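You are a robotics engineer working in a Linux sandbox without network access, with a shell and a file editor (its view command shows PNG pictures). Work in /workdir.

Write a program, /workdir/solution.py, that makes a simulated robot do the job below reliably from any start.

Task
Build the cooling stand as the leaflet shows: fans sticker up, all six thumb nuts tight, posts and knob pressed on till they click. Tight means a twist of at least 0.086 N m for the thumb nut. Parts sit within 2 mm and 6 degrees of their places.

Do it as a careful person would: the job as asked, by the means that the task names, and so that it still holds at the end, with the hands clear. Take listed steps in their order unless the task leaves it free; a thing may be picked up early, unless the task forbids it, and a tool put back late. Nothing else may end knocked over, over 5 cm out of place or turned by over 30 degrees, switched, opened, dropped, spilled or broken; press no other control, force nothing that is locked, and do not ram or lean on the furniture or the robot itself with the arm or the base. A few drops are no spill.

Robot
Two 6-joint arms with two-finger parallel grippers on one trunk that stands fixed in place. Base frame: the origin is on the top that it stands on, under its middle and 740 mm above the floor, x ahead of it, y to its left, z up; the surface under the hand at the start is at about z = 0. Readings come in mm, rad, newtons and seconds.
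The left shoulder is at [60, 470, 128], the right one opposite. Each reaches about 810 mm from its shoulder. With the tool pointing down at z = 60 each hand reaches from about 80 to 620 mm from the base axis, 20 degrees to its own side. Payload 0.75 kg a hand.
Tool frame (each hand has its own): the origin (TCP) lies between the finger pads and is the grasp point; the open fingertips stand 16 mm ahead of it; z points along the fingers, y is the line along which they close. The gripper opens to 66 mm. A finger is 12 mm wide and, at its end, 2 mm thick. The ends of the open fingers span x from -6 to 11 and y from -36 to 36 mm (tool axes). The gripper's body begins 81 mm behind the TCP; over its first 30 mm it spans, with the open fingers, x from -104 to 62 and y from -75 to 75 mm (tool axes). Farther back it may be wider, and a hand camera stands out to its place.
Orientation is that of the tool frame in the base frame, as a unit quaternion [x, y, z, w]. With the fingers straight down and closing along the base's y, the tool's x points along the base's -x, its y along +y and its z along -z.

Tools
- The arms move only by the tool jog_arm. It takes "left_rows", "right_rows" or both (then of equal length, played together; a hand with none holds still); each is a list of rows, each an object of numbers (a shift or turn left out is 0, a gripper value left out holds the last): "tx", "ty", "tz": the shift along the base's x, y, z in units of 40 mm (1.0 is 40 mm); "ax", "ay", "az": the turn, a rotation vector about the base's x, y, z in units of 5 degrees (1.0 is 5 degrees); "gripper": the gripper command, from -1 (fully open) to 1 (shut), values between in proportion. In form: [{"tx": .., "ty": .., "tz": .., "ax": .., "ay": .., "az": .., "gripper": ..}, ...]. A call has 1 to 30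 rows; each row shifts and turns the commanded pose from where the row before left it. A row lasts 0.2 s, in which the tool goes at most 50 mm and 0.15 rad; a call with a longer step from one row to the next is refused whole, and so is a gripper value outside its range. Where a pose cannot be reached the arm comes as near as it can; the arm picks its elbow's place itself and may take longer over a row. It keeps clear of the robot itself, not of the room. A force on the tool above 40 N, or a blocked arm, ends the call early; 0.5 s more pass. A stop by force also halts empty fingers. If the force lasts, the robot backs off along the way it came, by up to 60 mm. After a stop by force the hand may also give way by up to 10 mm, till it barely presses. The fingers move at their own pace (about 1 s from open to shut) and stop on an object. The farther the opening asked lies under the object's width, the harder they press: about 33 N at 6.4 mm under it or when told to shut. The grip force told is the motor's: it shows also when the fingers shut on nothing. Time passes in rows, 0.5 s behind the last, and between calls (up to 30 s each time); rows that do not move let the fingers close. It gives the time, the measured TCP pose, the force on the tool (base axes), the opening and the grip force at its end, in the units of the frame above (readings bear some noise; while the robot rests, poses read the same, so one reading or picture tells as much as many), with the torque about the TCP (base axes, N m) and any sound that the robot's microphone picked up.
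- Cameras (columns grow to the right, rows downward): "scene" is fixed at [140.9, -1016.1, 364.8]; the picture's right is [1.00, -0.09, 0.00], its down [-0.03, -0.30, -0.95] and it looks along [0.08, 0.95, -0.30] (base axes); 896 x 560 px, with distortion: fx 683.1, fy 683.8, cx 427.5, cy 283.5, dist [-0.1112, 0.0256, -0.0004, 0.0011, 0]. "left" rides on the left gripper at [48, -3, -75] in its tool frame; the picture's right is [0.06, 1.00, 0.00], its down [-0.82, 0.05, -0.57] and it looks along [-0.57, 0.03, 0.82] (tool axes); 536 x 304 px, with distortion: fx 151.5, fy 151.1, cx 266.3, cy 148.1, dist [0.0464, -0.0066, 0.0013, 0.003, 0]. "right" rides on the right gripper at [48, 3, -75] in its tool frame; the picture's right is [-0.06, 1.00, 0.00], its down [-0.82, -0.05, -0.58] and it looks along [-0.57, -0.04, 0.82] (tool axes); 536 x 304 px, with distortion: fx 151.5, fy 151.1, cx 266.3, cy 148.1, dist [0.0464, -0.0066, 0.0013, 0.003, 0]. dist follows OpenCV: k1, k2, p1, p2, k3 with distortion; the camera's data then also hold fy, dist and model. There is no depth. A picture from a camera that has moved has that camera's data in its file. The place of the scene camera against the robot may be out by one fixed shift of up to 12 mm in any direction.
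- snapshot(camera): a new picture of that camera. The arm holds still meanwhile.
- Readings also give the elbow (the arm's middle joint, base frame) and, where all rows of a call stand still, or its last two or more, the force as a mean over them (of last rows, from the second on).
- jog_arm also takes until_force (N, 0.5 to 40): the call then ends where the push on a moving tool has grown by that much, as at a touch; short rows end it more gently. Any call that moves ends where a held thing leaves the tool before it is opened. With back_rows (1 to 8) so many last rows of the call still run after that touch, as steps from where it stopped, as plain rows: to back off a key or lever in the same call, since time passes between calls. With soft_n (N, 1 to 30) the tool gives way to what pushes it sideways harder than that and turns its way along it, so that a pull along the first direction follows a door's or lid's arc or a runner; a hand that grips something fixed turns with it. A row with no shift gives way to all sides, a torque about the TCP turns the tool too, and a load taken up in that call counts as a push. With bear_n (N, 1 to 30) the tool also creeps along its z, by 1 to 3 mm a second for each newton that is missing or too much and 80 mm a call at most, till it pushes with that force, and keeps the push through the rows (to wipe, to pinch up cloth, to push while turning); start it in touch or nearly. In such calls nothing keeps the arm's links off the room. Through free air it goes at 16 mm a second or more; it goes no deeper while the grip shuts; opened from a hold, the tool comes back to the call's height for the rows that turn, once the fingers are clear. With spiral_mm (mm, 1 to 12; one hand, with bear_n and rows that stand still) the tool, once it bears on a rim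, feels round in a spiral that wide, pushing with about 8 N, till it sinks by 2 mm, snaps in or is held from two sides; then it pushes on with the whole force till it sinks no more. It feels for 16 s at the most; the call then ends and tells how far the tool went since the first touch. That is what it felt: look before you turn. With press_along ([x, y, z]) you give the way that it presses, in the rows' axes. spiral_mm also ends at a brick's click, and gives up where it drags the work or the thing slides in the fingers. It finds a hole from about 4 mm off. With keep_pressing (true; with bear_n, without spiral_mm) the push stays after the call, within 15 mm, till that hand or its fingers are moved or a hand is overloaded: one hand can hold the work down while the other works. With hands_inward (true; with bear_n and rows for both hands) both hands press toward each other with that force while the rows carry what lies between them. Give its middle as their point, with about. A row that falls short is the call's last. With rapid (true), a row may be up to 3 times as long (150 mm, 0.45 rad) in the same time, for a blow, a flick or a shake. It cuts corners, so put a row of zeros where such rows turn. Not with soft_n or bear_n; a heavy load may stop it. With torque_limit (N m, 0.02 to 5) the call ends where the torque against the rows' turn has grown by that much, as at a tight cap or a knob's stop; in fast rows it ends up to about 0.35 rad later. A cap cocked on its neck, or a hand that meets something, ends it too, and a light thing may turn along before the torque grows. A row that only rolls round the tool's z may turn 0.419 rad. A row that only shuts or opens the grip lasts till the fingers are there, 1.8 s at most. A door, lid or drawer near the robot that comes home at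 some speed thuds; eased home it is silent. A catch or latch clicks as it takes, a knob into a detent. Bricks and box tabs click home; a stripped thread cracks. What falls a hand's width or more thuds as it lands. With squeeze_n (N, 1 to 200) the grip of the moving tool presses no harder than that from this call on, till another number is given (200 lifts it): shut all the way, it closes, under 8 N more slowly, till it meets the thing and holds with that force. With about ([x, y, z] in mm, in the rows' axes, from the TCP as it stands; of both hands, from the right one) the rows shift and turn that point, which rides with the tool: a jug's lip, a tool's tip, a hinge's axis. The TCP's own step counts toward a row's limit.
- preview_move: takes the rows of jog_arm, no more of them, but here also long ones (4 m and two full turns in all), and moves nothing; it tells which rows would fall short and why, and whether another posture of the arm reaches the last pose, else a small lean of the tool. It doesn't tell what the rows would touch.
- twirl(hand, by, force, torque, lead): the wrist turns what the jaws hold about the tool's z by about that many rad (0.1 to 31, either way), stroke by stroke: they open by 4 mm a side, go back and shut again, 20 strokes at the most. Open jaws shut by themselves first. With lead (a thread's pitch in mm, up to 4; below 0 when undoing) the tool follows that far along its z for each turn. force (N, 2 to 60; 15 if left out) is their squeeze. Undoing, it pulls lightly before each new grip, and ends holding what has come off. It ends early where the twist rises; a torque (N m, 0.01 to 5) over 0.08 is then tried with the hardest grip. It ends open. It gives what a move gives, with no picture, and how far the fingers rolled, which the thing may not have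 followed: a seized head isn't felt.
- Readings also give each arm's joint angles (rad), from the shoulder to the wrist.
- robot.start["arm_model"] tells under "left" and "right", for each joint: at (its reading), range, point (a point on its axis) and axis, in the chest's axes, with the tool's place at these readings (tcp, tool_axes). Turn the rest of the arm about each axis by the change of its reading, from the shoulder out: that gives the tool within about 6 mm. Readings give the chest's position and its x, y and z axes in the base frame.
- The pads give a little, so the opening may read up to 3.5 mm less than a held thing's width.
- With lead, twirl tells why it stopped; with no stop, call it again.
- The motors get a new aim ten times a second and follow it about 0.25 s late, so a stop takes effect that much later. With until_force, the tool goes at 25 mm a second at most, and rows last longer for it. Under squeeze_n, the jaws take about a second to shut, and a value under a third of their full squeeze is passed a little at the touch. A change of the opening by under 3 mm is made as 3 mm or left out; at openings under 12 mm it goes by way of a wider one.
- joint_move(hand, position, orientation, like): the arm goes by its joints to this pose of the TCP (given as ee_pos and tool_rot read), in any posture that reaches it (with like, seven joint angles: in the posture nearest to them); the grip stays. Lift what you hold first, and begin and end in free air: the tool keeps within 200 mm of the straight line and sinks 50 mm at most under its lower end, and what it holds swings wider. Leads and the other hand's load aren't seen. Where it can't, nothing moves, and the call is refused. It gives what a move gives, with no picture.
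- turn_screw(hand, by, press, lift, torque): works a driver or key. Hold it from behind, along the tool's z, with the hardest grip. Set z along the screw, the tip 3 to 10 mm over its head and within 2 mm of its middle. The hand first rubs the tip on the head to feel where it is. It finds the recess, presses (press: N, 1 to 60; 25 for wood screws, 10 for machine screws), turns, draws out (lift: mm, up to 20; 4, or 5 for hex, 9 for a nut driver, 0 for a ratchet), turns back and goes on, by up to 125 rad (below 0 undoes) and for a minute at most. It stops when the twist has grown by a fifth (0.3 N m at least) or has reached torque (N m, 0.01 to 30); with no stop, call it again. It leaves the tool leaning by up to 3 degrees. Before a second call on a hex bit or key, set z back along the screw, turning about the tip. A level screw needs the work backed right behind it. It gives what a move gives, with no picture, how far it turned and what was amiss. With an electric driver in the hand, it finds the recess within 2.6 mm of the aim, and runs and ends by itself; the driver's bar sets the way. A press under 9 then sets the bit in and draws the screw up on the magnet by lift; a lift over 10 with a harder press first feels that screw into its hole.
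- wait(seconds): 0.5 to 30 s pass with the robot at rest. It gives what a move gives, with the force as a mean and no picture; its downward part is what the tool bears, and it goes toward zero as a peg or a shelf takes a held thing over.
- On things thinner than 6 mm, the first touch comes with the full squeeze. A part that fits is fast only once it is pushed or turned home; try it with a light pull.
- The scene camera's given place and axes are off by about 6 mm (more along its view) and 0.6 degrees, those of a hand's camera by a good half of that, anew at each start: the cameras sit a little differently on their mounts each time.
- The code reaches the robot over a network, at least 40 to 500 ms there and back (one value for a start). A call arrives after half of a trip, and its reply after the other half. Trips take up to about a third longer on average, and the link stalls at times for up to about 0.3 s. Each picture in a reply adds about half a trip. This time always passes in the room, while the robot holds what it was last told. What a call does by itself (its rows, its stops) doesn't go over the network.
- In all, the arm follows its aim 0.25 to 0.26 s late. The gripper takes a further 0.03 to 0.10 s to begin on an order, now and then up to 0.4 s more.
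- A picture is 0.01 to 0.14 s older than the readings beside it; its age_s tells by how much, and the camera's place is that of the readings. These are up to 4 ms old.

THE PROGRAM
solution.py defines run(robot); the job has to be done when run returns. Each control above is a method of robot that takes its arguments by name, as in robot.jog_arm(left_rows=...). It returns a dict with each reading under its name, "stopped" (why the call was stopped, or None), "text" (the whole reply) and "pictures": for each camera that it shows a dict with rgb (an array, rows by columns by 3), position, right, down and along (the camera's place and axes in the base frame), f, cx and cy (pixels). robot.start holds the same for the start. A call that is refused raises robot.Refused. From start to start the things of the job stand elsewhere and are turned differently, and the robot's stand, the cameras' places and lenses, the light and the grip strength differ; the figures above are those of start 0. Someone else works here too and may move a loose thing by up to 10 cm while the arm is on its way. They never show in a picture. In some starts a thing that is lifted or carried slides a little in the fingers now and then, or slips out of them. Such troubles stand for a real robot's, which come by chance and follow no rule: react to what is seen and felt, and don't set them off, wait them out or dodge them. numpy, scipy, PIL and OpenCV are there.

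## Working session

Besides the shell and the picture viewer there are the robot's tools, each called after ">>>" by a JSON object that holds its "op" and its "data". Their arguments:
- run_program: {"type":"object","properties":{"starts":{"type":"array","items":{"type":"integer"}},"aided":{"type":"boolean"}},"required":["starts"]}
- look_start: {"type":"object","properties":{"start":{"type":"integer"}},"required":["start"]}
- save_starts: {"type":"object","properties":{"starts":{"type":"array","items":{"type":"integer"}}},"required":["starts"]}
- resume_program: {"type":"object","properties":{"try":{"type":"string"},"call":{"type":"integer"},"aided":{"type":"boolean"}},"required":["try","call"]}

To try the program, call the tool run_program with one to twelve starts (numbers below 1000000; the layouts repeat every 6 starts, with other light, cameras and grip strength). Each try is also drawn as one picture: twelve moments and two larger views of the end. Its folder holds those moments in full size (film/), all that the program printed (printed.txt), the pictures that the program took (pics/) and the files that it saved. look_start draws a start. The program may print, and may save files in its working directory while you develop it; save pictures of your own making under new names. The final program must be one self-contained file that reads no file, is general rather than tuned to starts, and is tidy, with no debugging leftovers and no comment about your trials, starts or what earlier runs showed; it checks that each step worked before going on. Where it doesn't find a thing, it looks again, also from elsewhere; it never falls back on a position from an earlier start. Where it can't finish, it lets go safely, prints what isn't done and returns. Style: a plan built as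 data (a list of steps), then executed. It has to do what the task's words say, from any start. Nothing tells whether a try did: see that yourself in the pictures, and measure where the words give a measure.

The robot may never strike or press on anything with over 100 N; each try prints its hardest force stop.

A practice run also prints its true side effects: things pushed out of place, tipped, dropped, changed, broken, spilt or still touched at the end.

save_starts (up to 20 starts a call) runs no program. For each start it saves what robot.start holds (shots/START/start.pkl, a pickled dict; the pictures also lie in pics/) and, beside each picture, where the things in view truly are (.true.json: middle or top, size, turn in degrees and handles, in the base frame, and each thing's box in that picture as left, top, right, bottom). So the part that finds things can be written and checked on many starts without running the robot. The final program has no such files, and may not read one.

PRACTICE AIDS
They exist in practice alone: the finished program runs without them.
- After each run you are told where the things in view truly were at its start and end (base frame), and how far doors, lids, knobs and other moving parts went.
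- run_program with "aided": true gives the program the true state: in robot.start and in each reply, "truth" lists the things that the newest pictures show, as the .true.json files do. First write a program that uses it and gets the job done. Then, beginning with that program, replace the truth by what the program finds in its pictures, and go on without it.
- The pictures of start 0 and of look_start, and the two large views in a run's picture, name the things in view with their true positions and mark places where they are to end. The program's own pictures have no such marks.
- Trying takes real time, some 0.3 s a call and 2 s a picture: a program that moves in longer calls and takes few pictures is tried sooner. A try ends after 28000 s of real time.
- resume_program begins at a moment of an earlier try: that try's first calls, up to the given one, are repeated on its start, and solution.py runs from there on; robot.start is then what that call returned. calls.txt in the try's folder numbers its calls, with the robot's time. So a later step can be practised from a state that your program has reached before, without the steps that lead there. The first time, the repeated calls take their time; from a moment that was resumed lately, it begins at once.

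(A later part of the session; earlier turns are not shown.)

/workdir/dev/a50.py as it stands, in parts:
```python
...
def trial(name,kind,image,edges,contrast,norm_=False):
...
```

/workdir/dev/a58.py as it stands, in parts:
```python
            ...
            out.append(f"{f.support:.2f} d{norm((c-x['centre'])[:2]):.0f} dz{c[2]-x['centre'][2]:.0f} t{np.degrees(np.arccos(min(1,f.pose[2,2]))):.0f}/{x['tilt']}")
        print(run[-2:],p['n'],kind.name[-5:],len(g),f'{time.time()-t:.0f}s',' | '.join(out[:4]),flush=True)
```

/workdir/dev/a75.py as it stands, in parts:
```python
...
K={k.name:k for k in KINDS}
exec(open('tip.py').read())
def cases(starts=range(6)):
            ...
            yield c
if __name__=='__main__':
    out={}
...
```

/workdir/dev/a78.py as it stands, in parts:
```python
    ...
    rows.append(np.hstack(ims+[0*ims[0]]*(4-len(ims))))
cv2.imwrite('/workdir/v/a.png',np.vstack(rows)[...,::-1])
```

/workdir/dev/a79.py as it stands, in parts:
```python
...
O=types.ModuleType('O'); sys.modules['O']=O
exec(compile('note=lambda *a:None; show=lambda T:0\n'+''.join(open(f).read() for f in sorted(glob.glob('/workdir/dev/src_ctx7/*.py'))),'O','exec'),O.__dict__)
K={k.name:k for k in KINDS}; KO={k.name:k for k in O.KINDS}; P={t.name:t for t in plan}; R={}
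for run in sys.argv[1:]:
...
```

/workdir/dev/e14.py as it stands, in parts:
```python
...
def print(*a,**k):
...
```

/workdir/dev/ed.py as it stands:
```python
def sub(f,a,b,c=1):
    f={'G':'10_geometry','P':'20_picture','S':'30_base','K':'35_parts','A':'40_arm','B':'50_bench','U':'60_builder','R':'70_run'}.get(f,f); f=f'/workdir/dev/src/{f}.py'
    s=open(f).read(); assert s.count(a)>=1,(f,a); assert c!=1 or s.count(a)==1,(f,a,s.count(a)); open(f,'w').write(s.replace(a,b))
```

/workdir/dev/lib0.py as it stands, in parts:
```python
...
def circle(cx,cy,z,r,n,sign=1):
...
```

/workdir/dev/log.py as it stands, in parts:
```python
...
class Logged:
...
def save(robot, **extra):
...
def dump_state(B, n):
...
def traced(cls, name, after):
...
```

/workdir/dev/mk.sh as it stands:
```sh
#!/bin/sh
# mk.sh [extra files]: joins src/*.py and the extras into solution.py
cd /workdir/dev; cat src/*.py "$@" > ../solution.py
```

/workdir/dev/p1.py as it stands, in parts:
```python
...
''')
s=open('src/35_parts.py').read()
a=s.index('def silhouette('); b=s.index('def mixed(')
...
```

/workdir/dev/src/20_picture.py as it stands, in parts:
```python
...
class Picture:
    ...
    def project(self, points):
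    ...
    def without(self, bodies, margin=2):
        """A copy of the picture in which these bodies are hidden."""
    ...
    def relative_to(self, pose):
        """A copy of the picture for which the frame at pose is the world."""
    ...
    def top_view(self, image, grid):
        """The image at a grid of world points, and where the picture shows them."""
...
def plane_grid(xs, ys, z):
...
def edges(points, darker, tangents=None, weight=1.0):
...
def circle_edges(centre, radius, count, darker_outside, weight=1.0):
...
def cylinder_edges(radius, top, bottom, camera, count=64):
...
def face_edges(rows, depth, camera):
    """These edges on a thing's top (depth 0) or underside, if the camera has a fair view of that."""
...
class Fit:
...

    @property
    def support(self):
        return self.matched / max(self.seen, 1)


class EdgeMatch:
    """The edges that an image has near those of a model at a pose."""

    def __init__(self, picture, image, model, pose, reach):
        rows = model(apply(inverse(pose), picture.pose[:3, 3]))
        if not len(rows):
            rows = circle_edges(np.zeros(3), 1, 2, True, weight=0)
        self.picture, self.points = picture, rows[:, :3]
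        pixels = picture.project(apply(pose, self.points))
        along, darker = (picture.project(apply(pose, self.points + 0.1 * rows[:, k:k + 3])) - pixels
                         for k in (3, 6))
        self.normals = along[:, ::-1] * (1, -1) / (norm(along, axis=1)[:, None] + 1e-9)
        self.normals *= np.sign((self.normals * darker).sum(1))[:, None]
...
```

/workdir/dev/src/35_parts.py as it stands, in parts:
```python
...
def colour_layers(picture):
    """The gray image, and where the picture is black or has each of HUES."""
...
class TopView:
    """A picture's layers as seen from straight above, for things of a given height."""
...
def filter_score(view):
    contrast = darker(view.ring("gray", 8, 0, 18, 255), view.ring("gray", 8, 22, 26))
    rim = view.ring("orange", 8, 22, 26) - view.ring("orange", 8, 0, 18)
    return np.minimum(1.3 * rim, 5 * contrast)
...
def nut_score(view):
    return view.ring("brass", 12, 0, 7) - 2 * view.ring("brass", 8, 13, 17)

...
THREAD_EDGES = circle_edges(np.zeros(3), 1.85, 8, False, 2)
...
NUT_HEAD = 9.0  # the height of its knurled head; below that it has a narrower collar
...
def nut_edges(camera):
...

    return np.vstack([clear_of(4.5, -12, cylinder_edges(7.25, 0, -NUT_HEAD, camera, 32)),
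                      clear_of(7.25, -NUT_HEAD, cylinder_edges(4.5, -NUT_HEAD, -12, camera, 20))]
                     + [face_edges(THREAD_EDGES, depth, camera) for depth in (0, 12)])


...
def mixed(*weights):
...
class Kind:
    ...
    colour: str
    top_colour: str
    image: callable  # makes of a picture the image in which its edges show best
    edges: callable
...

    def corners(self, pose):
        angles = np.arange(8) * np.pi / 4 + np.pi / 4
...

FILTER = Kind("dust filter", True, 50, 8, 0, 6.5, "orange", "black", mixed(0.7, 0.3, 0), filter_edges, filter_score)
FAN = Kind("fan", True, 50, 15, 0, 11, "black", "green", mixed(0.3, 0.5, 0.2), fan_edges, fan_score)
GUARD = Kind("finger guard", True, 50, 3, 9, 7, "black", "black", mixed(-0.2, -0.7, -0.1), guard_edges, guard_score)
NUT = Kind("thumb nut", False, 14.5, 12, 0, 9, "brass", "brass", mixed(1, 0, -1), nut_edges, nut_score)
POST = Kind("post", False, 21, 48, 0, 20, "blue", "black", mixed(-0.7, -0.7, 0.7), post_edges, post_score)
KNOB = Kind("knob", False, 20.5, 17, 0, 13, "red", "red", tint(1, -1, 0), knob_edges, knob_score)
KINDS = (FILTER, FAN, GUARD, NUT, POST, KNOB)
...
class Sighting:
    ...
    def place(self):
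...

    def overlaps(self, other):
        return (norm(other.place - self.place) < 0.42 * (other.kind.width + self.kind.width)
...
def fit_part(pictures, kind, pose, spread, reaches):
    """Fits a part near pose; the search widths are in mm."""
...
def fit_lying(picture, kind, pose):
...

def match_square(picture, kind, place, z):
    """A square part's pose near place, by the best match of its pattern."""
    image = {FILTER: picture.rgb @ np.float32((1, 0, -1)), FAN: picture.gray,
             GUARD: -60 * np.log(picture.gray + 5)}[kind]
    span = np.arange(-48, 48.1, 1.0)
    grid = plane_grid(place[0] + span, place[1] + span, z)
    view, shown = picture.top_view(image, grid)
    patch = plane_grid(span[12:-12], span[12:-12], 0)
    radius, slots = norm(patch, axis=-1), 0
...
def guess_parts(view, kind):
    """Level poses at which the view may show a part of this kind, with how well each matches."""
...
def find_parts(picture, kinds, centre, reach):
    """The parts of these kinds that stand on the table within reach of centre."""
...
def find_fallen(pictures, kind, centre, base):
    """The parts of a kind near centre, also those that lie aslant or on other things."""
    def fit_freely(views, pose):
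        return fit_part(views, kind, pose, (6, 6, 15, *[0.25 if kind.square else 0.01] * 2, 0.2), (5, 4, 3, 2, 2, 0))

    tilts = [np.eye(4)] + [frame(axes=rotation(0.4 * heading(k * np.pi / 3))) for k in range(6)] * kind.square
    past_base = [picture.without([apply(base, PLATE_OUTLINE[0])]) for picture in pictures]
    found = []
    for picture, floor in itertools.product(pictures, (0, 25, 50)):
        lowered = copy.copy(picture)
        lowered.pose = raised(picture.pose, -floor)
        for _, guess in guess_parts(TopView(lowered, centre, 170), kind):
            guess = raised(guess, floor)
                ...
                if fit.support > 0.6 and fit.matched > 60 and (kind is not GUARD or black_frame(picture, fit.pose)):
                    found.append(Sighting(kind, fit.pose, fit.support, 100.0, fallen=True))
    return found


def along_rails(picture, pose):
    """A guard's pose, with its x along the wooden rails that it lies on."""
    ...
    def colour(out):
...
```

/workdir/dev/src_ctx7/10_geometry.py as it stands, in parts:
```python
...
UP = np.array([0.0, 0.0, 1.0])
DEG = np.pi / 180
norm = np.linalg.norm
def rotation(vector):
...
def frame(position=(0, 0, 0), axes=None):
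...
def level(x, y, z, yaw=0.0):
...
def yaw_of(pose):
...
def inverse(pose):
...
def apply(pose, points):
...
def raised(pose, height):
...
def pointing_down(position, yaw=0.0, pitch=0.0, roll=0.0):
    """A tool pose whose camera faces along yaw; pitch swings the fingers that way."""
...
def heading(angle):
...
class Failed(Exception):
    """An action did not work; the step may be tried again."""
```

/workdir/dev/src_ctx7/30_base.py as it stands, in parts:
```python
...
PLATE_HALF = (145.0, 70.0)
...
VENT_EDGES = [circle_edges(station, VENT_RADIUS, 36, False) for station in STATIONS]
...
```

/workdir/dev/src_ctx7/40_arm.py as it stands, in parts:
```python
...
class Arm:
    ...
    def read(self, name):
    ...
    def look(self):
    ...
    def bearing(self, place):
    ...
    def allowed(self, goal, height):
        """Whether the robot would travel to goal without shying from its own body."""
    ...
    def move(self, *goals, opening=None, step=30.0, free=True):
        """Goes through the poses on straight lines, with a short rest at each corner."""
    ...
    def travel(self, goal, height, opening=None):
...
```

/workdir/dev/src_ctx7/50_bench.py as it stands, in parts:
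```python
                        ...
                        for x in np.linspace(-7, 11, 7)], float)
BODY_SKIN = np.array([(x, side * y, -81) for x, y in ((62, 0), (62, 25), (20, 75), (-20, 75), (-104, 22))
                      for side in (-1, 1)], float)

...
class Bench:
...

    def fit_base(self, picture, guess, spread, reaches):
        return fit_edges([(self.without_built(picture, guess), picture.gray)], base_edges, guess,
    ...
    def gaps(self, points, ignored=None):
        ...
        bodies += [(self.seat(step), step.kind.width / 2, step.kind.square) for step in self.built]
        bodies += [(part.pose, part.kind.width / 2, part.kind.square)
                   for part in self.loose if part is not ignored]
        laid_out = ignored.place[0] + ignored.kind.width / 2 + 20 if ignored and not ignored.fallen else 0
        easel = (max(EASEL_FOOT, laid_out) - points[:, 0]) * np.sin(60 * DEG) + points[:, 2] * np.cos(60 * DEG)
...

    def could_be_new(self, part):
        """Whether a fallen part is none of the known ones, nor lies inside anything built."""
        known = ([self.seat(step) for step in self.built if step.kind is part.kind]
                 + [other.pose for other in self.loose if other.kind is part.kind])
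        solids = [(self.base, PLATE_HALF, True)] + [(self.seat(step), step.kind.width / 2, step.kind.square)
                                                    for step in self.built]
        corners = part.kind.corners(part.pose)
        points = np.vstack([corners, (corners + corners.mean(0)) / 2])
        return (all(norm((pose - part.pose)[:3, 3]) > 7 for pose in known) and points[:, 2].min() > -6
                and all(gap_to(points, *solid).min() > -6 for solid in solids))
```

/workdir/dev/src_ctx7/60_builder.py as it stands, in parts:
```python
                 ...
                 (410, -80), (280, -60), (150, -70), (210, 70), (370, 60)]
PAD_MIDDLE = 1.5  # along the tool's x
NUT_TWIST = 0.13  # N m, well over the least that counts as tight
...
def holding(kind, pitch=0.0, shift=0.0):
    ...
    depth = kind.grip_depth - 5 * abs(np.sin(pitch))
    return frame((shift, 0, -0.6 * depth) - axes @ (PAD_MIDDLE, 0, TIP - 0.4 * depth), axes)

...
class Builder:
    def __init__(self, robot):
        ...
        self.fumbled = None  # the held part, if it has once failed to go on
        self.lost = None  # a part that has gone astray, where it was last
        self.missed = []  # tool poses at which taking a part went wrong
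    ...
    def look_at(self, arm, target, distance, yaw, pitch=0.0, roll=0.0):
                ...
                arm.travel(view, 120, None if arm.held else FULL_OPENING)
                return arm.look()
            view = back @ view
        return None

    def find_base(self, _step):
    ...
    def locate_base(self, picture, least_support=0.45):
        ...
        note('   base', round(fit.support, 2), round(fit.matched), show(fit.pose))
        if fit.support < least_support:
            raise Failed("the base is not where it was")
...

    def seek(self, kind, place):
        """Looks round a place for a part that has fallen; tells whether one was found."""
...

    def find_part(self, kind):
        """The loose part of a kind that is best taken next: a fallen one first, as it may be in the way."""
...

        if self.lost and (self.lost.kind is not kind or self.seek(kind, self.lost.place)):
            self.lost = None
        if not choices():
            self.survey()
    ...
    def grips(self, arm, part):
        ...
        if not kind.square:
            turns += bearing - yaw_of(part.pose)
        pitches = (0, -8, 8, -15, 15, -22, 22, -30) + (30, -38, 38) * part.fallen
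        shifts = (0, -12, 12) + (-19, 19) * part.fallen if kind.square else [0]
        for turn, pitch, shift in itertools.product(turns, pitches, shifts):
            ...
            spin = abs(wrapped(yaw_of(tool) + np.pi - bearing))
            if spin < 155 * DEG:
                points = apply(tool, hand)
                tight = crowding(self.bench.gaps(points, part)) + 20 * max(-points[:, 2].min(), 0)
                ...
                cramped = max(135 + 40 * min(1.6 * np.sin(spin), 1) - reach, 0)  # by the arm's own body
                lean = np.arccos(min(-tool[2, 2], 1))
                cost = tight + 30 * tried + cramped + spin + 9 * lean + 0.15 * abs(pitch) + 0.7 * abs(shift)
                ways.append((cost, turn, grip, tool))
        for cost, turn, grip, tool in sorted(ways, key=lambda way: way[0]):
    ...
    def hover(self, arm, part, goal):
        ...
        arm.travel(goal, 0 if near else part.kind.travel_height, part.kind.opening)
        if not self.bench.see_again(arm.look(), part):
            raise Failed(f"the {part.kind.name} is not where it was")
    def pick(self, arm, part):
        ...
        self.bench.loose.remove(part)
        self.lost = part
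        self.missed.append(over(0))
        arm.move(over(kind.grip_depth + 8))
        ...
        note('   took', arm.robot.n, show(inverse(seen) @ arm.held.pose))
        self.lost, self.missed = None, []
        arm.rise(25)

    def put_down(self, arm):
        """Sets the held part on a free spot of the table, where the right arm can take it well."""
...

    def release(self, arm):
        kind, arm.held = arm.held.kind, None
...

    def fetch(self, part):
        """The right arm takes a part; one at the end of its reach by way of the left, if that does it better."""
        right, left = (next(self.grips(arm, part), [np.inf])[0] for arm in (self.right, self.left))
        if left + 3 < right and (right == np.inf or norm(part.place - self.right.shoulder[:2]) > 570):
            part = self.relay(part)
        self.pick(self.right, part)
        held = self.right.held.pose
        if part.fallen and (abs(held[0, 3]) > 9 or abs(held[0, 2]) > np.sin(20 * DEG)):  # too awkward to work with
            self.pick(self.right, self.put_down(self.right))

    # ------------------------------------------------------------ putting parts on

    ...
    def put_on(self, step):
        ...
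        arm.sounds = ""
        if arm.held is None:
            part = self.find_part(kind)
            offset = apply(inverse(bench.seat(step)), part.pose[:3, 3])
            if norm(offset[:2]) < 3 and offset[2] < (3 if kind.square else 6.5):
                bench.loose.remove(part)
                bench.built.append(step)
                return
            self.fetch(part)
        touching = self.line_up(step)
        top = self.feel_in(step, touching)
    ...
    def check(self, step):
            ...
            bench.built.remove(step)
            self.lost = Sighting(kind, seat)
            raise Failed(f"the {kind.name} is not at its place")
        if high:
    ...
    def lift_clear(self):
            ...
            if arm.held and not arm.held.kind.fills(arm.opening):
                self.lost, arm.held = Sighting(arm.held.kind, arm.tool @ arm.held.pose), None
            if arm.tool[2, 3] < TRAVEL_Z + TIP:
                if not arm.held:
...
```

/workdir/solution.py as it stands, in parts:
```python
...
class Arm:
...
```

```bash
cd /workdir/dev; cat > a80.py <<'E'
from a51 import *
import dataclasses
O=types.ModuleType('O'); sys.modules['O']=O
exec(compile('note=lambda *a:None; show=lambda T:0\n'+''.join(open(f).read() for f in sorted(glob.glob('/workdir/dev/src_ctx7/*.py'))),'O','exec'),O.__dict__)
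def model(r,head):
    def nut_edges(camera):
        def clear_of(radius, z, rows):
            sight = camera - rows[:, :3]
            return rows[norm(rows[:, :2] + sight[:, :2] * (z - rows[:, 2:3]) / sight[:, 2:], axis=1) > radius]
        return np.vstack([clear_of(4.5, -12, cylinder_edges(r, 0, -head, camera, 32)), clear_of(r, -head, cylinder_edges(4.5, -head, -12, camera, 20))]+ [face_edges(THREAD_EDGES, depth, camera) for depth in (0, 12)])
    return nut_edges
def tn(o,*w): return lambda p:100*(p.rgb@np.float32(w))/(p.gray+o)
ims={'mix':mixed(1,0,-1),'t40':tn(40,1,0,-1),'t12':tn(12,1,0,-1),'t100':tn(100,2,0,-2),'RG-B':tn(40,.5,.5,-1)}
S_=[]
for run in ('026_start%d'%k for k in (61,64,65,66,67,68,69,70)):
    D=load(run)
    for p in D['pics']:
        if p['tag'][:-2]=='thumb nut' and p['by']=='hover':
            I=pic(p); tip=apply(p['tool'],(0,0,16))
            for f in O.find_parts(I,[O.NUT],tip[:2],100)[:3]: S_.append((I,f.pose))
print(len(S_))
for name,im in ims.items():
    for r,h in ((7.25,9),(7.0,9),(7.25,8),(7.0,8),(7.0,7)):
        k=dataclasses.replace(NUT,image=im,edges=model(r,h)); v=np.array([(f.support,norm((f.pose-T)[:2,3])) for I,T in S_[::2] for f in [fit_lying(I,k,T@frame((1,-1,0)))]])
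        print(name,r,h,np.percentile(v[:,0],(0,10,50)),np.percentile(v[:,1],(50,100)))
E
python3 a80.py
```

```text
160
mix 7.25 9 [0.44 0.56 0.67] [0.13 1.6 ]
mix 7.0 9 [0.48 0.6  0.72] [0.46 1.31]
mix 7.25 8 [0.46 0.56 0.67] [0.11 1.42]
mix 7.0 8 [0.5  0.62 0.74] [0.48 1.36]
mix 7.0 7 [0.48 0.61 0.76] [0.51 1.47]
t40 7.25 9 [0.17 0.5  0.62] [0.85 2.94]
t40 7.0 9 [0.17 0.56 0.67] [1.   2.96]
t40 7.25 8 [0.17 0.54 0.63] [0.93 2.95]
t40 7.0 8 [0.2  0.57 0.71] [0.97 2.96]
t40 7.0 7 [0.38 0.58 0.7 ] [0.76 1.67]
t12 7.25 9 [0.2  0.46 0.58] [1.13 2.88]
t12 7.0 9 [0.23 0.5  0.65] [1.18 2.93]
t12 7.25 8 [0.2  0.52 0.61] [1.09 2.91]
t12 7.0 8 [0.2  0.52 0.67] [0.88 2.77]
t12 7.0 7 [0.36 0.54 0.67] [0.59 1.75]
t100 7.25 9 [0.17 0.44 0.62] [0.46 3.08]
t100 7.0 9 [0.17 0.53 0.69] [0.75 2.96]
t100 7.25 8 [0.42 0.5  0.63] [0.43 2.35]
t100 7.0 8 [0.44 0.57 0.73] [0.8  2.05]
t100 7.0 7 [0.34 0.62 0.75] [0.78 1.67]
RG-B 7.25 9 [0.17 0.46 0.6 ] [0.91 2.9 ]
RG-B 7.0 9 [0.17 0.57 0.67] [0.96 2.92]
RG-B 7.25 8 [0.16 0.5  0.63] [0.86 2.7 ]
RG-B 7.0 8 [0.48 0.61 0.71] [0.74 1.72]
RG-B 7.0 7 [0.42 0.6  0.71] [0.53 1.69]
```

```bash
cd /workdir/dev; cat > p2.py <<'E'
from ed import sub
sub('K','''    return np.vstack([clear_of(4.5, -12, cylinder_edges(7.25, 0, -NUT_HEAD, camera, 32)),
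                      clear_of(7.25, -NUT_HEAD, cylinder_edges(4.5, -NUT_HEAD, -12, camera, 20))]
                     + [face_edges(THREAD_EDGES, depth, camera) for depth in (0, 12)])
''','''    if abs(camera[2]) > 0.55 * norm(camera):
        rim = [face_edges(circle_edges(np.zeros(3), 7.25, 32, True), depth, camera) for depth in (0, NUT_HEAD)]
    else:
        rim = [clear_of(4.5, -12, cylinder_edges(7.25, 0, -NUT_HEAD, camera, 32)),
               clear_of(7.25, -NUT_HEAD, cylinder_edges(4.5, -NUT_HEAD, -12, camera, 20))]
    return np.vstack(rim + [face_edges(THREAD_EDGES, depth, camera) for depth in (0, 12)])
''')
sub('K','''def match_square(picture, kind, place, z):
    """A square part's pose near place, by the best match of its pattern."""''','''def match_square(picture, kind, place, z, reach=12):
    """A square part's pose within reach of place, by the best match of its pattern."""''')
sub('K','''    span = np.arange(-48, 48.1, 1.0)
    grid = plane_grid(place[0] + span, place[1] + span, z)
    view, shown = picture.top_view(image, grid)
    patch = plane_grid(span[12:-12], span[12:-12], 0)''','''    span = np.arange(-36.0 - reach, 36.1 + reach)
    grid = plane_grid(place[0] + span, place[1] + span, z)
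    view, shown = picture.top_view(image, grid)
    patch = plane_grid(span[reach:-reach], span[reach:-reach], 0)''')
sub('K','''        lowered = copy.copy(picture)
        lowered.pose = raised(picture.pose, -floor)
        for _, guess in guess_parts(TopView(lowered, centre, 170), kind):''','''        for _, guess in guess_parts(TopView(picture.relative_to(frame(floor * UP)), centre, 170), kind):''')
sub('K','''def along_rails(''','''def colour_spots(pictures, kind, centre, reach):
    """The places near centre, on the table or over it, where all the pictures have the kind's colour."""
    span = np.arange(-reach, reach + 1, 3.0)
    grid = np.vstack([plane_grid(centre[0] + span, centre[1] + span, z) for z in range(6, 90, 4)])
    score, spots = np.zeros(grid.shape[:2]), []
    for picture in pictures:
        blur = 0.42 * kind.width * picture.focal[0] / norm(picture.pose[:3, 3] - np.r_[centre, 20])
        layer = cv2.GaussianBlur((colour_layers(picture)[kind.colour] - 0.06) * picture.clear, (0, 0), blur)
        score += np.log(picture.top_view(layer, grid)[0] + 0.08) / len(pictures)
    score -= norm(grid[..., :2] - centre, axis=-1) / 300
    while score.max() > np.log(0.11) and len(spots) < 6:
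        spots.append(grid.reshape(-1, 3)[score.argmax()])
        score[norm(grid[..., :2] - spots[-1][:2], axis=-1) < 20 + kind.width / 2] = -np.inf
    return spots


def find_tipped(pictures, kind, spot):
    """The part that lies at a spot in whatever attitude, from pictures taken all round it; or None."""
    def facing(picture, pose):
        camera = apply(inverse(pose), picture.pose[:3, 3])
        return camera[2] / norm(camera)

    def fit_freely(views, pose):
        reaches = np.array((9, 7, 5, 3, 2, 0)) * min(max(kind.width, kind.height) / 40, 1)
        return fit_part(views, kind, pose, (10, 10, 10, 0.3, 0.3, 0.3), reaches)

    def worth(pose):
        """How well each picture bears a pose out, and whether the top has its colour."""
        fits = [fit_part([picture], kind, pose, [1] * 3 + [0.02] * 3, (0, 0)) for picture in pictures]
        top = apply(pose, 4.5 * heading(np.arange(8.0)[None]))
        wrong = [picture.top_view(colour_layers(picture)[kind.top_colour], top)[0].mean() < 0.3
                 for picture in pictures if facing(picture, pose) > 0.35 and kind in (FAN, POST)]
        matched = sum(fit.matched for fit in fits)
        support = matched / max(sum(fit.seen for fit in fits), 1)
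        return matched * support * (0.5 if wrong and all(wrong) else 1), support, matched, pose

    fits = []
    for tilt, count in ((0, 1), (30, 6), (60, 10), (90, 12)):
        for turn in np.arange(count) * 2 * np.pi / count:
            pose = frame(spot, rotation(tilt * DEG * heading(turn))) @ frame(kind.height / 2 * UP)
            if kind.square:
                picture = max(pictures, key=lambda picture: facing(picture, pose))
                pose = pose @ match_square(picture.relative_to(pose), kind, (0, 0), 0, 30)[1]
                pose = fit_freely([picture], pose).pose
            fits.append(fit_freely(pictures, pose))
    poses = [fit.pose for fit in sorted(fits, key=lambda fit: -fit.matched * fit.support)[:4]]
    poses += [fit_freely(pictures, kind.turned_over(pose)).pose for pose in poses]
    _, support, matched, pose = max(map(worth, poses), key=lambda result: result[0])
    note('   tipped', round(support, 2), round(matched), show(pose))
    if kind in (FILTER, GUARD) and pose[2, 2] < 0:  # their two faces are alike
        pose = kind.turned_over(pose)
    return Sighting(kind, pose, support, fallen=True) if support > 0.55 and matched > 60 else None


def along_rails(''')
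sub('K','''    def corners(self, pose):''','''    def turned_over(self, pose):
        return pose @ frame(-self.height * UP, np.diag([1, -1, -1]))

    def corners(self, pose):''')
E
python3 p2.py; cat > a77.py <<'E'
from a51 import *
import time
from multiprocessing import Pool
src=open('a75.py').read().split("if __name__")[0].replace("exec(open('tip.py').read())","").replace('from a51 import *',''); exec(src)
USE=eval(__import__('os').environ.get('USE','(0,1,2,3)'))
def alike(bench,kind):
    same=[k for k in KINDS if kind.colour in (k.colour,k.top_colour)]
    bodies=[t.kind.corners(bench.seat(t)) for t in bench.built if t.kind in same]+[p.kind.corners(p.pose) for p in bench.loose if p.kind in same]
    return bodies+[apply(bench.base,v[:,:3]) for v in VENT_EDGES]*(kind.colour=='black')
def work(c):
    kind=K[c['kind']]; Ps=[pic(c['C'][k]) for k in USE if c['C'][k]]; t=time.time(); N=[]; S.note=lambda *a:N.append(a)
    if len(Ps)<2: return None
    at=c['spots'][0][0]
    sp=colour_spots([P.without(alike(c['B'],kind)) for P in Ps],kind,at[:2],40)
    if sp: at=sp[0]
    f=find_tipped(Ps,kind,at)
    if not f: return f"{c['id']} NONE n{len(Ps)} /{c['T']['tilt'] if c['T'] else '?'} s{N[-1][1]}",None
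    cen=apply(f.pose,(0,0,-kind.height/2)); tilt=np.degrees(np.arccos(np.clip(f.pose[2,2],-1,1)))
    ims=[]
    for P in Ps[:2]:
        half=int((max(kind.width,kind.height)*.7+6)*151/norm(P.pose[:3,3]-cen)); u=np.round(P.project(cen)); s=120/(2*half); im=cv2.resize(crop(P,cen,half,3),(120,120),interpolation=cv2.INTER_AREA)
        rows=kind.edges(apply(inverse(f.pose),P.pose[:3,3]))
        for x in ((P.project(apply(f.pose,rows[:,:3]))-u-.5+half)*s-.5 if len(rows) else []): cv2.circle(im,tuple(np.round(x).astype(int).tolist()),0,(0,255,255),1)
        cv2.putText(im,c['id'],(1,10),0,.36,(255,255,0),1); ims.append(im)
    return f"{c['id']} n{len(Ps)} t{tilt:.0f}/{c['T']['tilt'] if c['T'] else '?'} z{cen[2]:.0f} s{f.support:.2f} m{N[-1][2]}"+(f" {time.time()-t:.0f}s" if c['id'][0]=='0' else ''),np.hstack(ims)
if __name__=='__main__':
    C=[c for c in cases() if c['spots'] and any(c['kind'].endswith(a) or c['id']==a for a in sys.argv[1:])]; C.sort(key=lambda c:c['kind'])
    def job(i): return work(C[i])
    with Pool(2) as p: R=p.map(job,range(len(C)))
    last=None
    for c,r in zip(C,R):
        if c['kind']!=last: print('\n'+c['kind'],end=': '); last=c['kind']
        if r: print(r[0],end=' | ')
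    ims=[r[1] for r in R if r and r[1] is not None]; ims+=[0*ims[0]]*(-len(ims)%5)
    cv2.imwrite('/workdir/v/a.png',np.vstack([np.hstack(ims[k:k+5]) for k in range(0,len(ims),5)])[...,::-1])
E
time python3 a77.py filter guard fan nut knob post
```

```text
dust filter: 0.0 n4 t42/42 z48 s0.80 m140 9s | 1.0 n4 t44/44 z48 s0.95 m251 | 2.0 n3 t0/0 z5 s0.95 m251 | 3.0 n4 t78/81 z38 s0.70 m62 | 4.0 n4 t0/180 z32 s0.99 m341 | 5.0 n4 t0/? z5 s1.00 m352 | 
fan: 0.3 n4 t167/168 z41 s1.00 m333 9s | 0.5 NONE n3 /180 s0.23 | 1.3 NONE n4 /180 s0.4 | 1.5 n4 t179/? z8 s1.00 m338 | 2.3 n4 t180/180 z7 s1.00 m306 | 2.5 n4 t161/162 z15 s1.00 m304 | 3.3 NONE n4 /90 s0.35 | 3.5 NONE n3 /4 s0.39 | 4.3 NONE n4 /90 s0.38 | 5.4 NONE n3 /? s0.27 | 
finger guard: 0.1 n4 t24/24 z41 s0.90 m273 10s | 0.2 n4 t1/0 z1 s0.73 m202 9s | 0.4 n4 t0/0 z1 s0.75 m229 10s | 1.1 n4 t24/23 z42 s0.78 m237 | 1.2 n4 t19/18 z26 s0.83 m252 | 1.4 n4 t0/0 z29 s0.91 m278 | 2.1 n4 t44/44 z45 s0.81 m245 | 2.2 n4 t1/0 z29 s0.94 m286 | 2.4 n4 t0/0 z30 s0.88 m267 | 3.1 NONE n4 /0 s0.43 | 3.2 n4 t1/0 z29 s0.82 m248 | 3.4 n4 t1/0 z29 s0.99 m287 | 4.1 n4 t14/14 z6 s0.84 m256 | 4.2 n4 t15/15 z58 s0.78 m237 | 4.4 NONE n4 /0 s0.52 | 5.1 n4 t1/? z29 s0.81 m245 | 5.2 n4 t10/? z33 s0.84 m254 | 5.3 n4 t1/? z1 s0.81 m245 | 
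knob: 0.8 n4 t172/? z37 s0.78 m300 3s | 1.8 n4 t175/? z9 s0.75 m288 | 2.8 n4 t94/? z39 s0.78 m239 | 3.8 n4 t93/? z10 s1.00 m250 | 4.8 n4 t1/? z8 s0.92 m258 | 5.6 n4 t91/? z38 s0.88 m274 | 
post: 0.6 n4 t89/? z39 s0.82 m287 3s | 0.9 NONE n3 /? s0.2 | 1.6 n4 t92/? z11 s0.72 m251 | 1.9 n4 t89/? z38 s0.76 m268 | 2.9 n4 t89/? z11 s0.80 m280 | 3.6 n4 t92/? z42 s0.80 m281 | 3.9 NONE n4 /? s0.38 | 4.6 n4 t129/? z22 s0.79 m278 | 4.9 NONE n4 /? s0.31 | 5.7 n3 t96/? z11 s0.61 m161 | 
thumb nut: 0.10 n2 t1/? z34 s0.95 m91 2s | 0.11 n4 t105/? z6 s0.65 m90 3s | 1.7 n4 t1/? z6 s0.90 m172 | 1.10 n4 t174/? z27 s0.61 m117 | 2.10 n4 t94/90 z35 s0.79 m158 | 3.7 n2 t92/90 z32 s0.76 m69 | 4.7 n4 t1/0 z34 s0.81 m156 | 4.10 n3 t87/90 z34 s0.83 m111 | 4.11 n3 t92/90 z7 s0.67 m93 | 5.5 n4 t179/? z34 s0.87 m167 | 5.8 n2 t91/? z7 s0.82 m84 | 5.9 n4 t179/? z35 s0.80 m153 | 
real	3m21.156s
user	6m27.918s
sys	0m0.810s
```

```bash
cd /workdir/dev; cat > p3.py <<'E'
from ed import sub
s=open('src/35_parts.py').read()
a=s.index('def find_tipped('); b=s.index('def along_rails(')
s=s[:a]+'''def facing(picture, pose):
    """The cosine of the slant at which a picture shows the top of a part."""
    camera = apply(inverse(pose), picture.pose[:3, 3])
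    return camera[2] / norm(camera)


def right_way_round(pictures, kind, pose):
    """The pose or its reverse: a fan's top has the sticker, a post's the cap; flat parts may lie either way up."""
    def marked(trial):
        ring = apply(trial, 4.5 * heading(np.arange(8.0)[None]))
        shares = [picture.top_view(colour_layers(picture)["green" if kind is FAN else "black"], ring)[0].mean()
                  for picture in pictures if facing(picture, trial) > 0.35]
        return max(shares, default=0.3)

    return max((pose, kind.turned_over(pose)), key=marked if kind in (FAN, POST) else lambda trial: trial[2, 2])


def find_tipped(pictures, kind, spot):
    """The ways in which a part may lie at a spot, from pictures taken all round it; the likeliest first."""
    def fit_freely(views, pose):
        reaches = np.array((9, 7, 5, 3, 2, 0)) * min(max(kind.width, kind.height) / 40, 1)
        return fit_part(views, kind, pose, (10, 10, 10, 0.3, 0.3, 0.3), reaches)

    fits, found = [], []
    for tilt, count in ((0, 1), (30, 6), (60, 10), (90, 12)):
        for turn in np.arange(count) * 2 * np.pi / count:
            pose = frame(spot, rotation(tilt * DEG * heading(turn))) @ frame(kind.height / 2 * UP)
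            if kind.square:
                picture = max(pictures, key=lambda picture: facing(picture, pose))
                pose = pose @ match_square(picture.relative_to(pose), kind, (0, 0), 0, 30)[1]
                pose = fit_freely([picture], pose).pose
            fits.append(fit_freely(pictures, pose))
    poses = [fit.pose for fit in sorted(fits, key=lambda fit: -fit.matched * fit.support)[:4]]
    if kind in (NUT, KNOB):
        poses += [fit_freely(pictures, kind.turned_over(pose)).pose for pose in poses]
    else:
        poses = [right_way_round(pictures, kind, pose) for pose in poses]
    for pose in poses:
        fits = [fit_part([picture], kind, pose, [1] * 3 + [0.02] * 3, (0, 0)) for picture in pictures]
        matched, seen = np.sum([(fit.matched, fit.seen) for fit in fits], 0)
        note('   tipped', round(matched / max(seen, 1), 2), round(matched), show(pose))
        if matched > max(0.55 * seen, 55):
            found.append((matched ** 2 / seen, Sighting(kind, pose, matched / seen, fallen=True)))
    return [part for _, part in sorted(found, key=lambda entry: -entry[0])]


'''+s[b:]
s=s.replace("    top_colour: str\n","").replace('"orange", "black", ','"orange", ').replace('"black", "green", ','"black", ').replace('"black", "black", ','"black", ').replace('"brass", "brass", ','"brass", ').replace('"blue", "black", ','"blue", ').replace('"red", "red", ','"red", ')
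open('src/35_parts.py','w').write(s)
sub('B','''    def fit_base(''','''    def without_alike(self, picture, kind):
        """A copy of the picture in which the known things that may have this kind's colour are hidden."""
        known = [(step.kind, self.seat(step)) for step in self.built] + [(part.kind, part.pose) for part in self.loose]
        vents = [apply(self.base, rows[:, :3]) for rows in VENT_EDGES if kind.colour == "black"]
        return picture.without(vents + [other.corners(pose) for other, pose in known
                                        if other is kind or other.square and kind.square])

    def fit_base(''')
E
python3 p3.py; python3 - <<'E'
s=open('/workdir/dev/a77.py').read()
s=s.replace("sp=colour_spots([P.without(alike(c['B'],kind)) for P in Ps],kind,at[:2],40)","sp=colour_spots([c['B'].without_alike(P,kind) for P in Ps],kind,at[:2],40) if REF else []")
s=s.replace("f=find_tipped(Ps,kind,at)\n","""if TRUE and c['T']: at=np.array(c['T']['centre'])+(c['base'][:3,3]-[x for q in c['W'] for x in q['truth'] if 'base' in x['name']][0]['centre'])*(1,1,0)
    c['B'].loose=[]; f=next(filter(c['B'].could_be_new,find_tipped(Ps,kind,at)),None)
""").replace("s{N[-1][1]}","s{max(n[1] for n in N)}").replace(" m{N[-1][2]}","")
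s=s.replace("def alike","REF=int(__import__('os').environ.get('REF',1)); TRUE=int(__import__('os').environ.get('TRUE',0))\ndef alike")
open('/workdir/dev/a77.py','w').write(s)
E
python3 a77.py post 1.10 0.11 | cut -c1-600; echo; REF=0 python3 a77.py filter fan 2.1 1.1 4.4 3.1 2.4 3.2; echo; TRUE=1 python3 a77.py 3.3 4.3 4.5 3.5
```

```text
post: 0.6 n4 t89/? z39 s0.81 3s | 0.9 NONE n3 /? s0.2 | 1.6 n4 t92/? z11 s0.72 | 1.9 n4 t89/? z38 s0.76 | 2.9 n4 t89/? z11 s0.80 | 3.6 n4 t92/? z42 s0.80 | 3.9 NONE n4 /? s0.38 | 4.6 n4 t51/? z22 s0.79 | 4.9 NONE n4 /? s0.31 | 5.7 n3 t96/? z11 s0.61 | 
thumb nut: 0.11 n4 t105/? z6 s0.65 3s | 1.10 n4 t131/? z33 s0.57 | 


dust filter: 0.0 n4 t42/42 z48 s0.80 8s | 1.0 n4 t44/44 z48 s0.95 | 2.0 n3 t0/0 z5 s0.95 | 3.0 n4 t77/81 z38 s0.69 | 4.0 n4 t0/180 z32 s0.99 | 5.0 n4 t0/? z5 s1.00 | 
fan: 0.3 NONE n4 /168 s0.45 | 0.5 NONE n3 /180 s0.41 | 1.3 NONE n4 /180 s0.29 | 1.5 NONE n4 /? s0.25 | 2.3 NONE n4 /180 s0.32 | 2.5 NONE n4 /162 s0.26 | 3.3 NONE n4 /90 s0.34 | 3.5 n3 t4/4 z38 s0.73 | 4.3 NONE n4 /90 s0.38 | 5.4 n3 t1/? z8 s0.99 | 
finger guard: 1.1 n4 t24/23 z42 s0.78 | 2.1 n4 t44/44 z45 s0.81 | 2.4 n4 t0/0 z30 s0.88 | 3.1 NONE n4 /0 s0.31 | 3.2 n4 t1/0 z29 s0.82 | 4.4 NONE n4 /0 s0.48 | 

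fan: 3.3 n4 t90/90 z30 s0.78 | 3.5 n3 t4/4 z38 s0.73 | 4.3 NONE n4 /90 s0.39 | 
```

```bash
cd /workdir/dev; cat > p4.py <<'E'
from ed import sub
# ---- parts
sub('K','''    def overlaps(self, other):''','''    @property
    def middle(self):
        return apply(self.pose, -self.kind.height / 2 * UP)

    @property
    def tipped(self):
        return self.pose[2, 2] < np.cos(30 * DEG)

    @property
    def body(self):
        """An upright block or cylinder round the part: its top's pose, its half width, whether it is square."""
        if not self.tipped:
            return self.pose, self.kind.width / 2, self.kind.square
        corners = self.kind.corners(self.pose) - self.middle
        return frame(self.middle + corners[:, 2].max() * UP), norm(corners[:, :2], axis=1).max(), False

    def overlaps(self, other):''')
sub('K','''        if matched > max(0.55 * seen, 55):
''','''        if not kind.square and pose[2, 2] > np.cos(15 * DEG):
            pose = frame(pose[:3, 3])
        if matched > max(0.55 * seen, 55):
''')
sub('K','''                    found.append(Sighting(kind, fit.pose, fit.support, 100.0, fallen=True))
    return found
''','''                    found.append(Sighting(kind, fit.pose, fit.support, 100.0, fallen=True))
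    return sorted(found, key=lambda part: -part.support)
''')
sub('K','''    """The parts of a kind near centre, also those that lie aslant or on other things."""
    def fit_freely(views, pose):
        return fit_part(views, kind, pose, (6, 6, 15, *[0.25 if kind.square else 0.01] * 2, 0.2), (5, 4, 3, 2, 2, 0))

    tilts = [np.eye(4)] + [frame(axes=rotation(0.4 * heading(k * np.pi / 3))) for k in range(6)] * kind.square
''','''    """The square parts near centre, also those a little aslant or on other things; the likeliest first."""
    def fit_freely(views, pose):
        return fit_part(views, kind, pose, (6, 6, 15, 0.25, 0.25, 0.2), (5, 4, 3, 2, 2, 0))

    tilts = [np.eye(4)] + [frame(axes=rotation(0.4 * heading(k * np.pi / 3))) for k in range(6)]
''')
# ---- bench
sub('B','''BODY_SKIN = np.array([(x, side * y, -81) for x, y in ((62, 0), (62, 25), (20, 75), (-20, 75), (-104, 22))
                      for side in (-1, 1)], float)''','''BODY_SKIN = np.array([(x, side * y, -81) for side in (-1, 1) for start, end in itertools.pairwise(
    ((62, 0), (62, 25), (20, 75), (-20, 75), (-104, 22), (-104, 0))) for x, y in np.linspace(start, end, 5)])''')
sub('B','''        bodies += [(part.pose, part.kind.width / 2, part.kind.square)
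                   for part in self.loose if part is not ignored]
''','''        bodies += [part.body for part in self.loose if part is not ignored]
''')
s=open('src/50_bench.py').read(); a=s.index('    def could_be_new')
s=s[:a]+'''    def could_be_new(self, part):
        """Whether a fallen part is none of the known ones, nor lies inside anything built."""
        built = [Sighting(step.kind, self.seat(step)) for step in self.built]
        solids = [(self.base, PLATE_HALF, True)] + [other.body for other in built]
        corners = part.kind.corners(part.pose)
        points = np.vstack([corners, (corners + part.middle) / 2])
        return (all(norm(other.middle - part.middle) > 7 for other in built + self.loose if other.kind is part.kind)
                and points[:, 2].min() > -6 and all(gap_to(points, *solid).min() > -6 for solid in solids))

    def enter_fallen(self, parts):
        """Lists the first of these sightings that can be a part not yet known; tells whether one could."""
        part = next(filter(self.could_be_new, parts), None)
        if part:
            note('   entered', round(part.support, 2), show(part.pose))
            self.loose = [other for other in self.loose if not other.overlaps(part)] + [part]
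        return bool(part)


'''
open('src/50_bench.py','w').write(s)
# ---- builder
sub('U','''PAD_MIDDLE = 1.5''','''# Views of a place where a part has fallen, from above and aslant: the camera's yaw and pitch in degrees.
WIDE_VIEWS = [(0, 0), (70, -10), (-70, -10)]
SLANT_VIEWS = [(0, 25), (115, 25), (-115, 25), (0, -45)]
TAKING_LEAN, SETTING_LEAN = 53 * DEG, 42 * DEG  # how far the hand may lean over the table
PAD_MIDDLE = 1.5''')
sub('U','''    return frame((shift, 0, -0.6 * depth) - axes''','''    below = 0.6 * depth if abs(pitch) < 60 * DEG else kind.height / 2
    return frame((shift, 0, -below) - axes''')
sub('U','''        self.lost = None  # a part that has gone astray, where it was last''','''        self.lost = []  # parts that have gone astray, where they were last''')
sub('U','''                return arm.look()
            view = back @ view
        return None
''','''                return arm.look().without([arm.held.kind.corners(arm.tool @ arm.held.pose)] if arm.held else [], 5)
            view = back @ view
        return None

    def look_round(self, target, distance, views):
        arm = self.right
        return list(filter(None, [self.look_at(arm, target, distance, arm.bearing(target) + turn * DEG, pitch * DEG)
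                                  for turn, pitch in views]))
''')
sub('U','''        if fit.support < least_support:''','''        if fit.matched + 2 < least_support * fit.seen:''')
s=open('src/60_builder.py').read(); a=s.index('    def seek('); b=s.index('    def find_part(')
s=s[:a]+'''    def seek(self, kind, place, hints=()):
        """Looks round a place for a part that has fallen, and closely at each spot where it may lie tipped."""
        def spots(views, centre, reach):
            found = colour_spots([bench.without_alike(view, kind) for view in views], kind, centre, reach)
            return [spot for spot in found if views and bench.gaps(spot[None]).min() > -8]

        bench = self.bench
        wide = self.look_round(np.r_[place, 20], 200, WIDE_VIEWS)
        note('   sought', self.right.robot.n, place, spots(wide, place, 150))
        if kind.square and bench.enter_fallen(find_fallen(wide, kind, place, bench.base)):
            return True
        for spot in [*spots(wide, place, 150)[:2], *hints]:
            close = self.look_round(spot, 145 + max(kind.width, kind.height) / 2, SLANT_VIEWS)
            if len(close) > 1 and any(bench.enter_fallen(find_tipped(close, kind, guess))
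                                      for guess in spots(close, spot[:2], 40)[:1] + [spot]):
                return True
        return False

'''+s[b:]
open('src/60_builder.py','w').write(s)
sub('U','''        if self.lost and (self.lost.kind is not kind or self.seek(kind, self.lost.place)):
            self.lost = None
''','''        for part in list(self.lost):
            if part.kind is not kind or self.seek(kind, part.place, [np.r_[part.middle[:2], 25]] * kind.square):
                self.lost.remove(part)
''')
sub('U','''            turns += bearing - yaw_of(part.pose)
        pitches = (0, -8, 8, -15, 15, -22, 22, -30) + (30, -38, 38) * part.fallen
''','''            turns += np.arctan2(part.pose[2, 1], part.pose[2, 0]) if part.tipped else bearing - yaw_of(part.pose)
        pitches = (0, -8, 8, -15, 15, -22, 22, -30) + (30, -38, 38) * part.fallen
        if part.tipped:
            pitches = range(-140, 141, 5)
''')
sub('U','''            if spin < 155 * DEG:
''','''            lean = np.arccos(np.clip(-tool[2, 2], -1, 1))
            if spin < 155 * DEG and lean < TAKING_LEAN:
''')
sub('U','''                lean = np.arccos(min(-tool[2, 2], 1))
                cost = tight + 30 * tried + cramped + spin + 9 * lean + 0.15 * abs(pitch) + 0.7 * abs(shift)
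''','''                askew = 0.15 * abs(pitch) + 1.5 * max(abs(pitch) - (75 if kind.square else 45), 0)
                cost = tight + 30 * tried + cramped + spin + 9 * lean + askew + 0.7 * abs(shift)
''')
sub('U','''        if not self.bench.see_again(arm.look(), part):''','''        if not part.tipped and not self.bench.see_again(arm.look(), part):''')
sub('U','''        self.lost = part
''','''        self.lost.append(part)
''')
sub('U','''        self.lost, self.missed = None, []
''','''        self.lost.remove(part)
        self.missed = []
''')
s=open('src/60_builder.py').read(); a=s.index('    def put_down('); b=s.index('    def release(')
s=s[:a]+'''    def free_spots(self, arm, kind):
        """Free spots of the table where the right arm can take a part well, the best first."""
        def cost(spot):
            reaches = [norm(spot - each.shoulder[:2]) for each in (arm, self.right)]
            rim = np.r_[spot, 0] + (kind.width / 2 + 12) * heading(np.arange(12) * np.pi / 6)
            return (0.15 * sum(max(0, reach - 545, 220 - reach) for reach in reaches)
                    + 0.01 * norm(spot - arm.tool[:2, 3]) + max(0, 20 - self.bench.gaps(rim).min()))

        return sorted(plane_grid(range(100, 420, 15), range(-520, 120, 15), 0)[..., :2].reshape(-1, 2), key=cost)[:100]

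    def put_down(self, arm):
        """Sets the held part on a free spot of the table, as nearly upright as the hand can lean."""
        bench, kind, held = self.bench, arm.held.kind, arm.held.pose
        pitch, hand = np.arctan2(-held[0, 2], -held[2, 2]), hand_points(kind.opening, kind.width)
        leaning = pointing_down((0, 0, 0), 0, np.clip(pitch, -SETTING_LEAN, SETTING_LEAN))
        corners = kind.corners(leaning @ held)
        foot = np.r_[corners.mean(0)[:2], np.vstack([corners, apply(leaning, hand)])[:, 2].min()]
        awkward = abs(pitch) > 32 * DEG
        height = kind.travel_height + 30 * awkward
        for spot, turn in itertools.product(self.free_spots(arm, kind), (0, 70, -70, 130, -130)[:1 + 4 * awkward]):
            tool = level(*spot, 0, arm.bearing(spot) + turn * DEG) @ frame(-foot) @ leaning
            above_table = apply(tool, hand)
            if bench.gaps(above_table).min() > 3 + 5 * awkward and arm.allowed(tool, height):
                arm.travel(raised(tool, 15), height)
                arm.settle(raised(tool, 6), tolerance=1, tries=2)
                arm.move(raised(tool, -1), step=4, free=False)
                self.release(arm)
                (self.lost if awkward else bench.loose).append(Sighting(kind, tool @ held, 0.5, 300.0))
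                return
        raise Failed(f"no room to lay the {kind.name} down")

    def relay(self, part):
        """The left arm brings a part within reach of the right one."""
        self.park(self.right)
        if len(self.left.calibration.views) < ENOUGH_VIEWS:
            self.calibrate(self.left)
        self.pick(self.left, part)
        self.put_down(self.left)
        self.park(self.left)

'''+s[b:]
s=s.replace("            above_table = apply(tool, hand)\n            if bench.gaps(above_table)","            if bench.gaps(apply(tool, hand))")
a=s.index('    def fetch('); b=s.index('    # ------------------------------------------------------------ putting parts on')
s=s[:a]+'''    def fetch(self, part):
        """The right arm takes a part, unless that first has to be brought nearer or set upright."""
        right, left = (next(self.grips(arm, part), [np.inf])[0] for arm in (self.right, self.left))
        if left + 3 < right and (right == np.inf or norm(part.place - self.right.shoulder[:2]) > 570):
            return self.relay(part)
        self.pick(self.right, part)
        held = self.right.held.pose
        if part.fallen and (abs(held[0, 3]) > 9 or -held[2, 2] < np.cos(20 * DEG)):  # too awkward to work with
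            self.put_down(self.right)

'''+s[b:]
open('src/60_builder.py','w').write(s)
sub('U','''        if arm.held is None:
            part = self.find_part(kind)
            offset = apply(inverse(bench.seat(step)), part.pose[:3, 3])
            if norm(offset[:2]) < 3 and offset[2] < (3 if kind.square else 6.5):
                bench.loose.remove(part)
                bench.built.append(step)
                return
            self.fetch(part)
''','''        for _ in range(6):
            if arm.held:
                break
            part = self.find_part(kind)
            offset = apply(inverse(bench.seat(step)), part.pose[:3, 3])
            if norm(offset[:2]) < 3 and offset[2] < (3 if kind.square else 6.5) and not part.tipped:
                bench.loose.remove(part)
                bench.built.append(step)
                return
            self.fetch(part)
        if not arm.held:
            raise Failed(f"the {kind.name} does not stay upright")
''')
sub('U','''            self.lost = Sighting(kind, seat)
''','''            self.lost.append(Sighting(kind, seat))
''')
sub('U','''                self.lost, arm.held = Sighting(arm.held.kind, arm.tool @ arm.held.pose), None
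''','''                self.lost.append(Sighting(arm.held.kind, arm.tool @ arm.held.pose))
                arm.held = None
''')
E
python3 p4.py; python3 mkf.py; python3 -V
```

```text
1820 lines; long:
unused ['run']
undefined []
Python 3.13.15
```

```bash
cd /workdir/dev; python3 - <<'E'
from ed import sub
sub('U','''            found = colour_spots([bench.without_alike(view, kind) for view in views], kind, centre, reach)
            return [spot for spot in found if views and bench.gaps(spot[None]).min() > -8]
''','''            found = colour_spots([bench.without_alike(view, kind) for view in views], kind, centre, reach)
            return [spot for spot in found if len(views) > 1 and bench.gaps(spot[None]).min() > -8]
''')
E
cat > e17.py <<'E'
# test: every wanted part is dropped once, askew
import random
traced(Builder,'choose_grip',lambda s,r,arm,p: note('  grasp',arm.side,p.kind.name,p.pose[:3,3],'tilt',round(np.arccos(min(p.pose[2,2],1))/DEG),'spin',round(wrapped(yaw_of(p.pose@r)+np.pi-arm.bearing(p.place))/DEG),'pitch',round(np.arctan2(r[0,2],-r[2,2])/DEG),'lean',round(np.arccos(min(-(p.pose@r)[2,2],1))/DEG),'x',round(apply(r,(0,0,TIP))[0])))
traced(Builder,'put_down',lambda s,r,arm: note('  laid',arm.robot.n,arm.side,arm.tool[:3,3],'lean',round(np.arccos(min(-arm.tool[2,2],1))/DEG)))
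TODO=[]; U=random.uniform; _line=Builder.line_up
def line_up(B,step):
    arm,bench,kind=B.right,B.bench,step.kind
    if not TODO: return _line(B,step)
    TODO.pop()
    for _ in range(200):
        if kind is GUARD and U(0,1)<.7: at=STATIONS[random.randrange(2)]+U(28,40)*heading(random.randrange(4)*np.pi/2)+U(-8,8)*heading(U(0,7))
        elif kind.square and U(0,1)<.7: at=STATIONS[random.randrange(1,3)]+U(20,48)*heading(U(0,7))
        elif kind.square: at=np.array([U(-140,140),random.choice((-1,1))*U(72,88),0])
        else: at=np.array([U(-150,150),U(-75,140),0])
        at=apply(bench.base,at); at[2]=U(105,120)
        tool=pointing_down(at,arm.bearing(at)+U(-1.2,1.2),random.choice((-1,1))*(U(.35,.8) if kind in(FILTER,GUARD) else U(0,.5)),U(-.15,.15))
        if min(norm(p.place-at[:2])-p.kind.width/2 for p in bench.loose)>kind.width/2+15 and arm.allowed(tool,kind.travel_height): break
    arm.travel(tool,kind.travel_height); held,arm.held=arm.held,None; arm.grip(66); arm.grip(66); arm.held=held
    note('  DROPPED',arm.robot.n,at); arm.grip(0)
Builder.line_up=line_up
def run(robot):
    robot=Logged(robot); plan=make_plan(); random.seed(int(robot.start['right_ee_pos'][0]*10+robot.start['left_ee_pos'][1]*1000)+SEED); fails=[]
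    try:
        B=Builder(robot); BUILDER.append(B)
        for step in plan:
            if step.kind and step.name not in WANT: continue
            TODO[:]=[1]*bool(step.kind and step.name not in PLAIN)
            for attempt in range(6):
                robot.tag=step.name; note(step.name,robot.n,'t',B.right.reply['t'])
                try:
                    if attempt: B.recover()
                    for action in step.actions:
                        if action!='screw_down' or step.name.endswith('1'): getattr(B,action)(step)
                    break
                except Exception as f:
                    note('  FAILED',robot.n,f if isinstance(f,Failed) else traceback.format_exc()); fails.append(step.name)
            else:
                print('gave up at',step.name)
                try: B.lift_clear(); B.right.held and B.put_down(B.right)
                except Failed: pass
            if B.lost: note('  FAILED still lost',[p.kind.name for p in B.lost]); B.lost=[]
            dump_state(B,robot.n)
        print('done; retries',len(fails))
    finally: save(robot)
SEED=0; PLAIN=()
WANT=('dust filter 1','dust filter 2','fan 1','fan 2','finger guard 1','finger guard 2','thumb nut 1','thumb nut 2','thumb nut 3','post 1','post 2','knob 1')
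E
./mk.sh log.py e17.py; python3 -c "compile(open('/workdir/solution.py').read(),'s','exec')"
```

```text
(no output)
```

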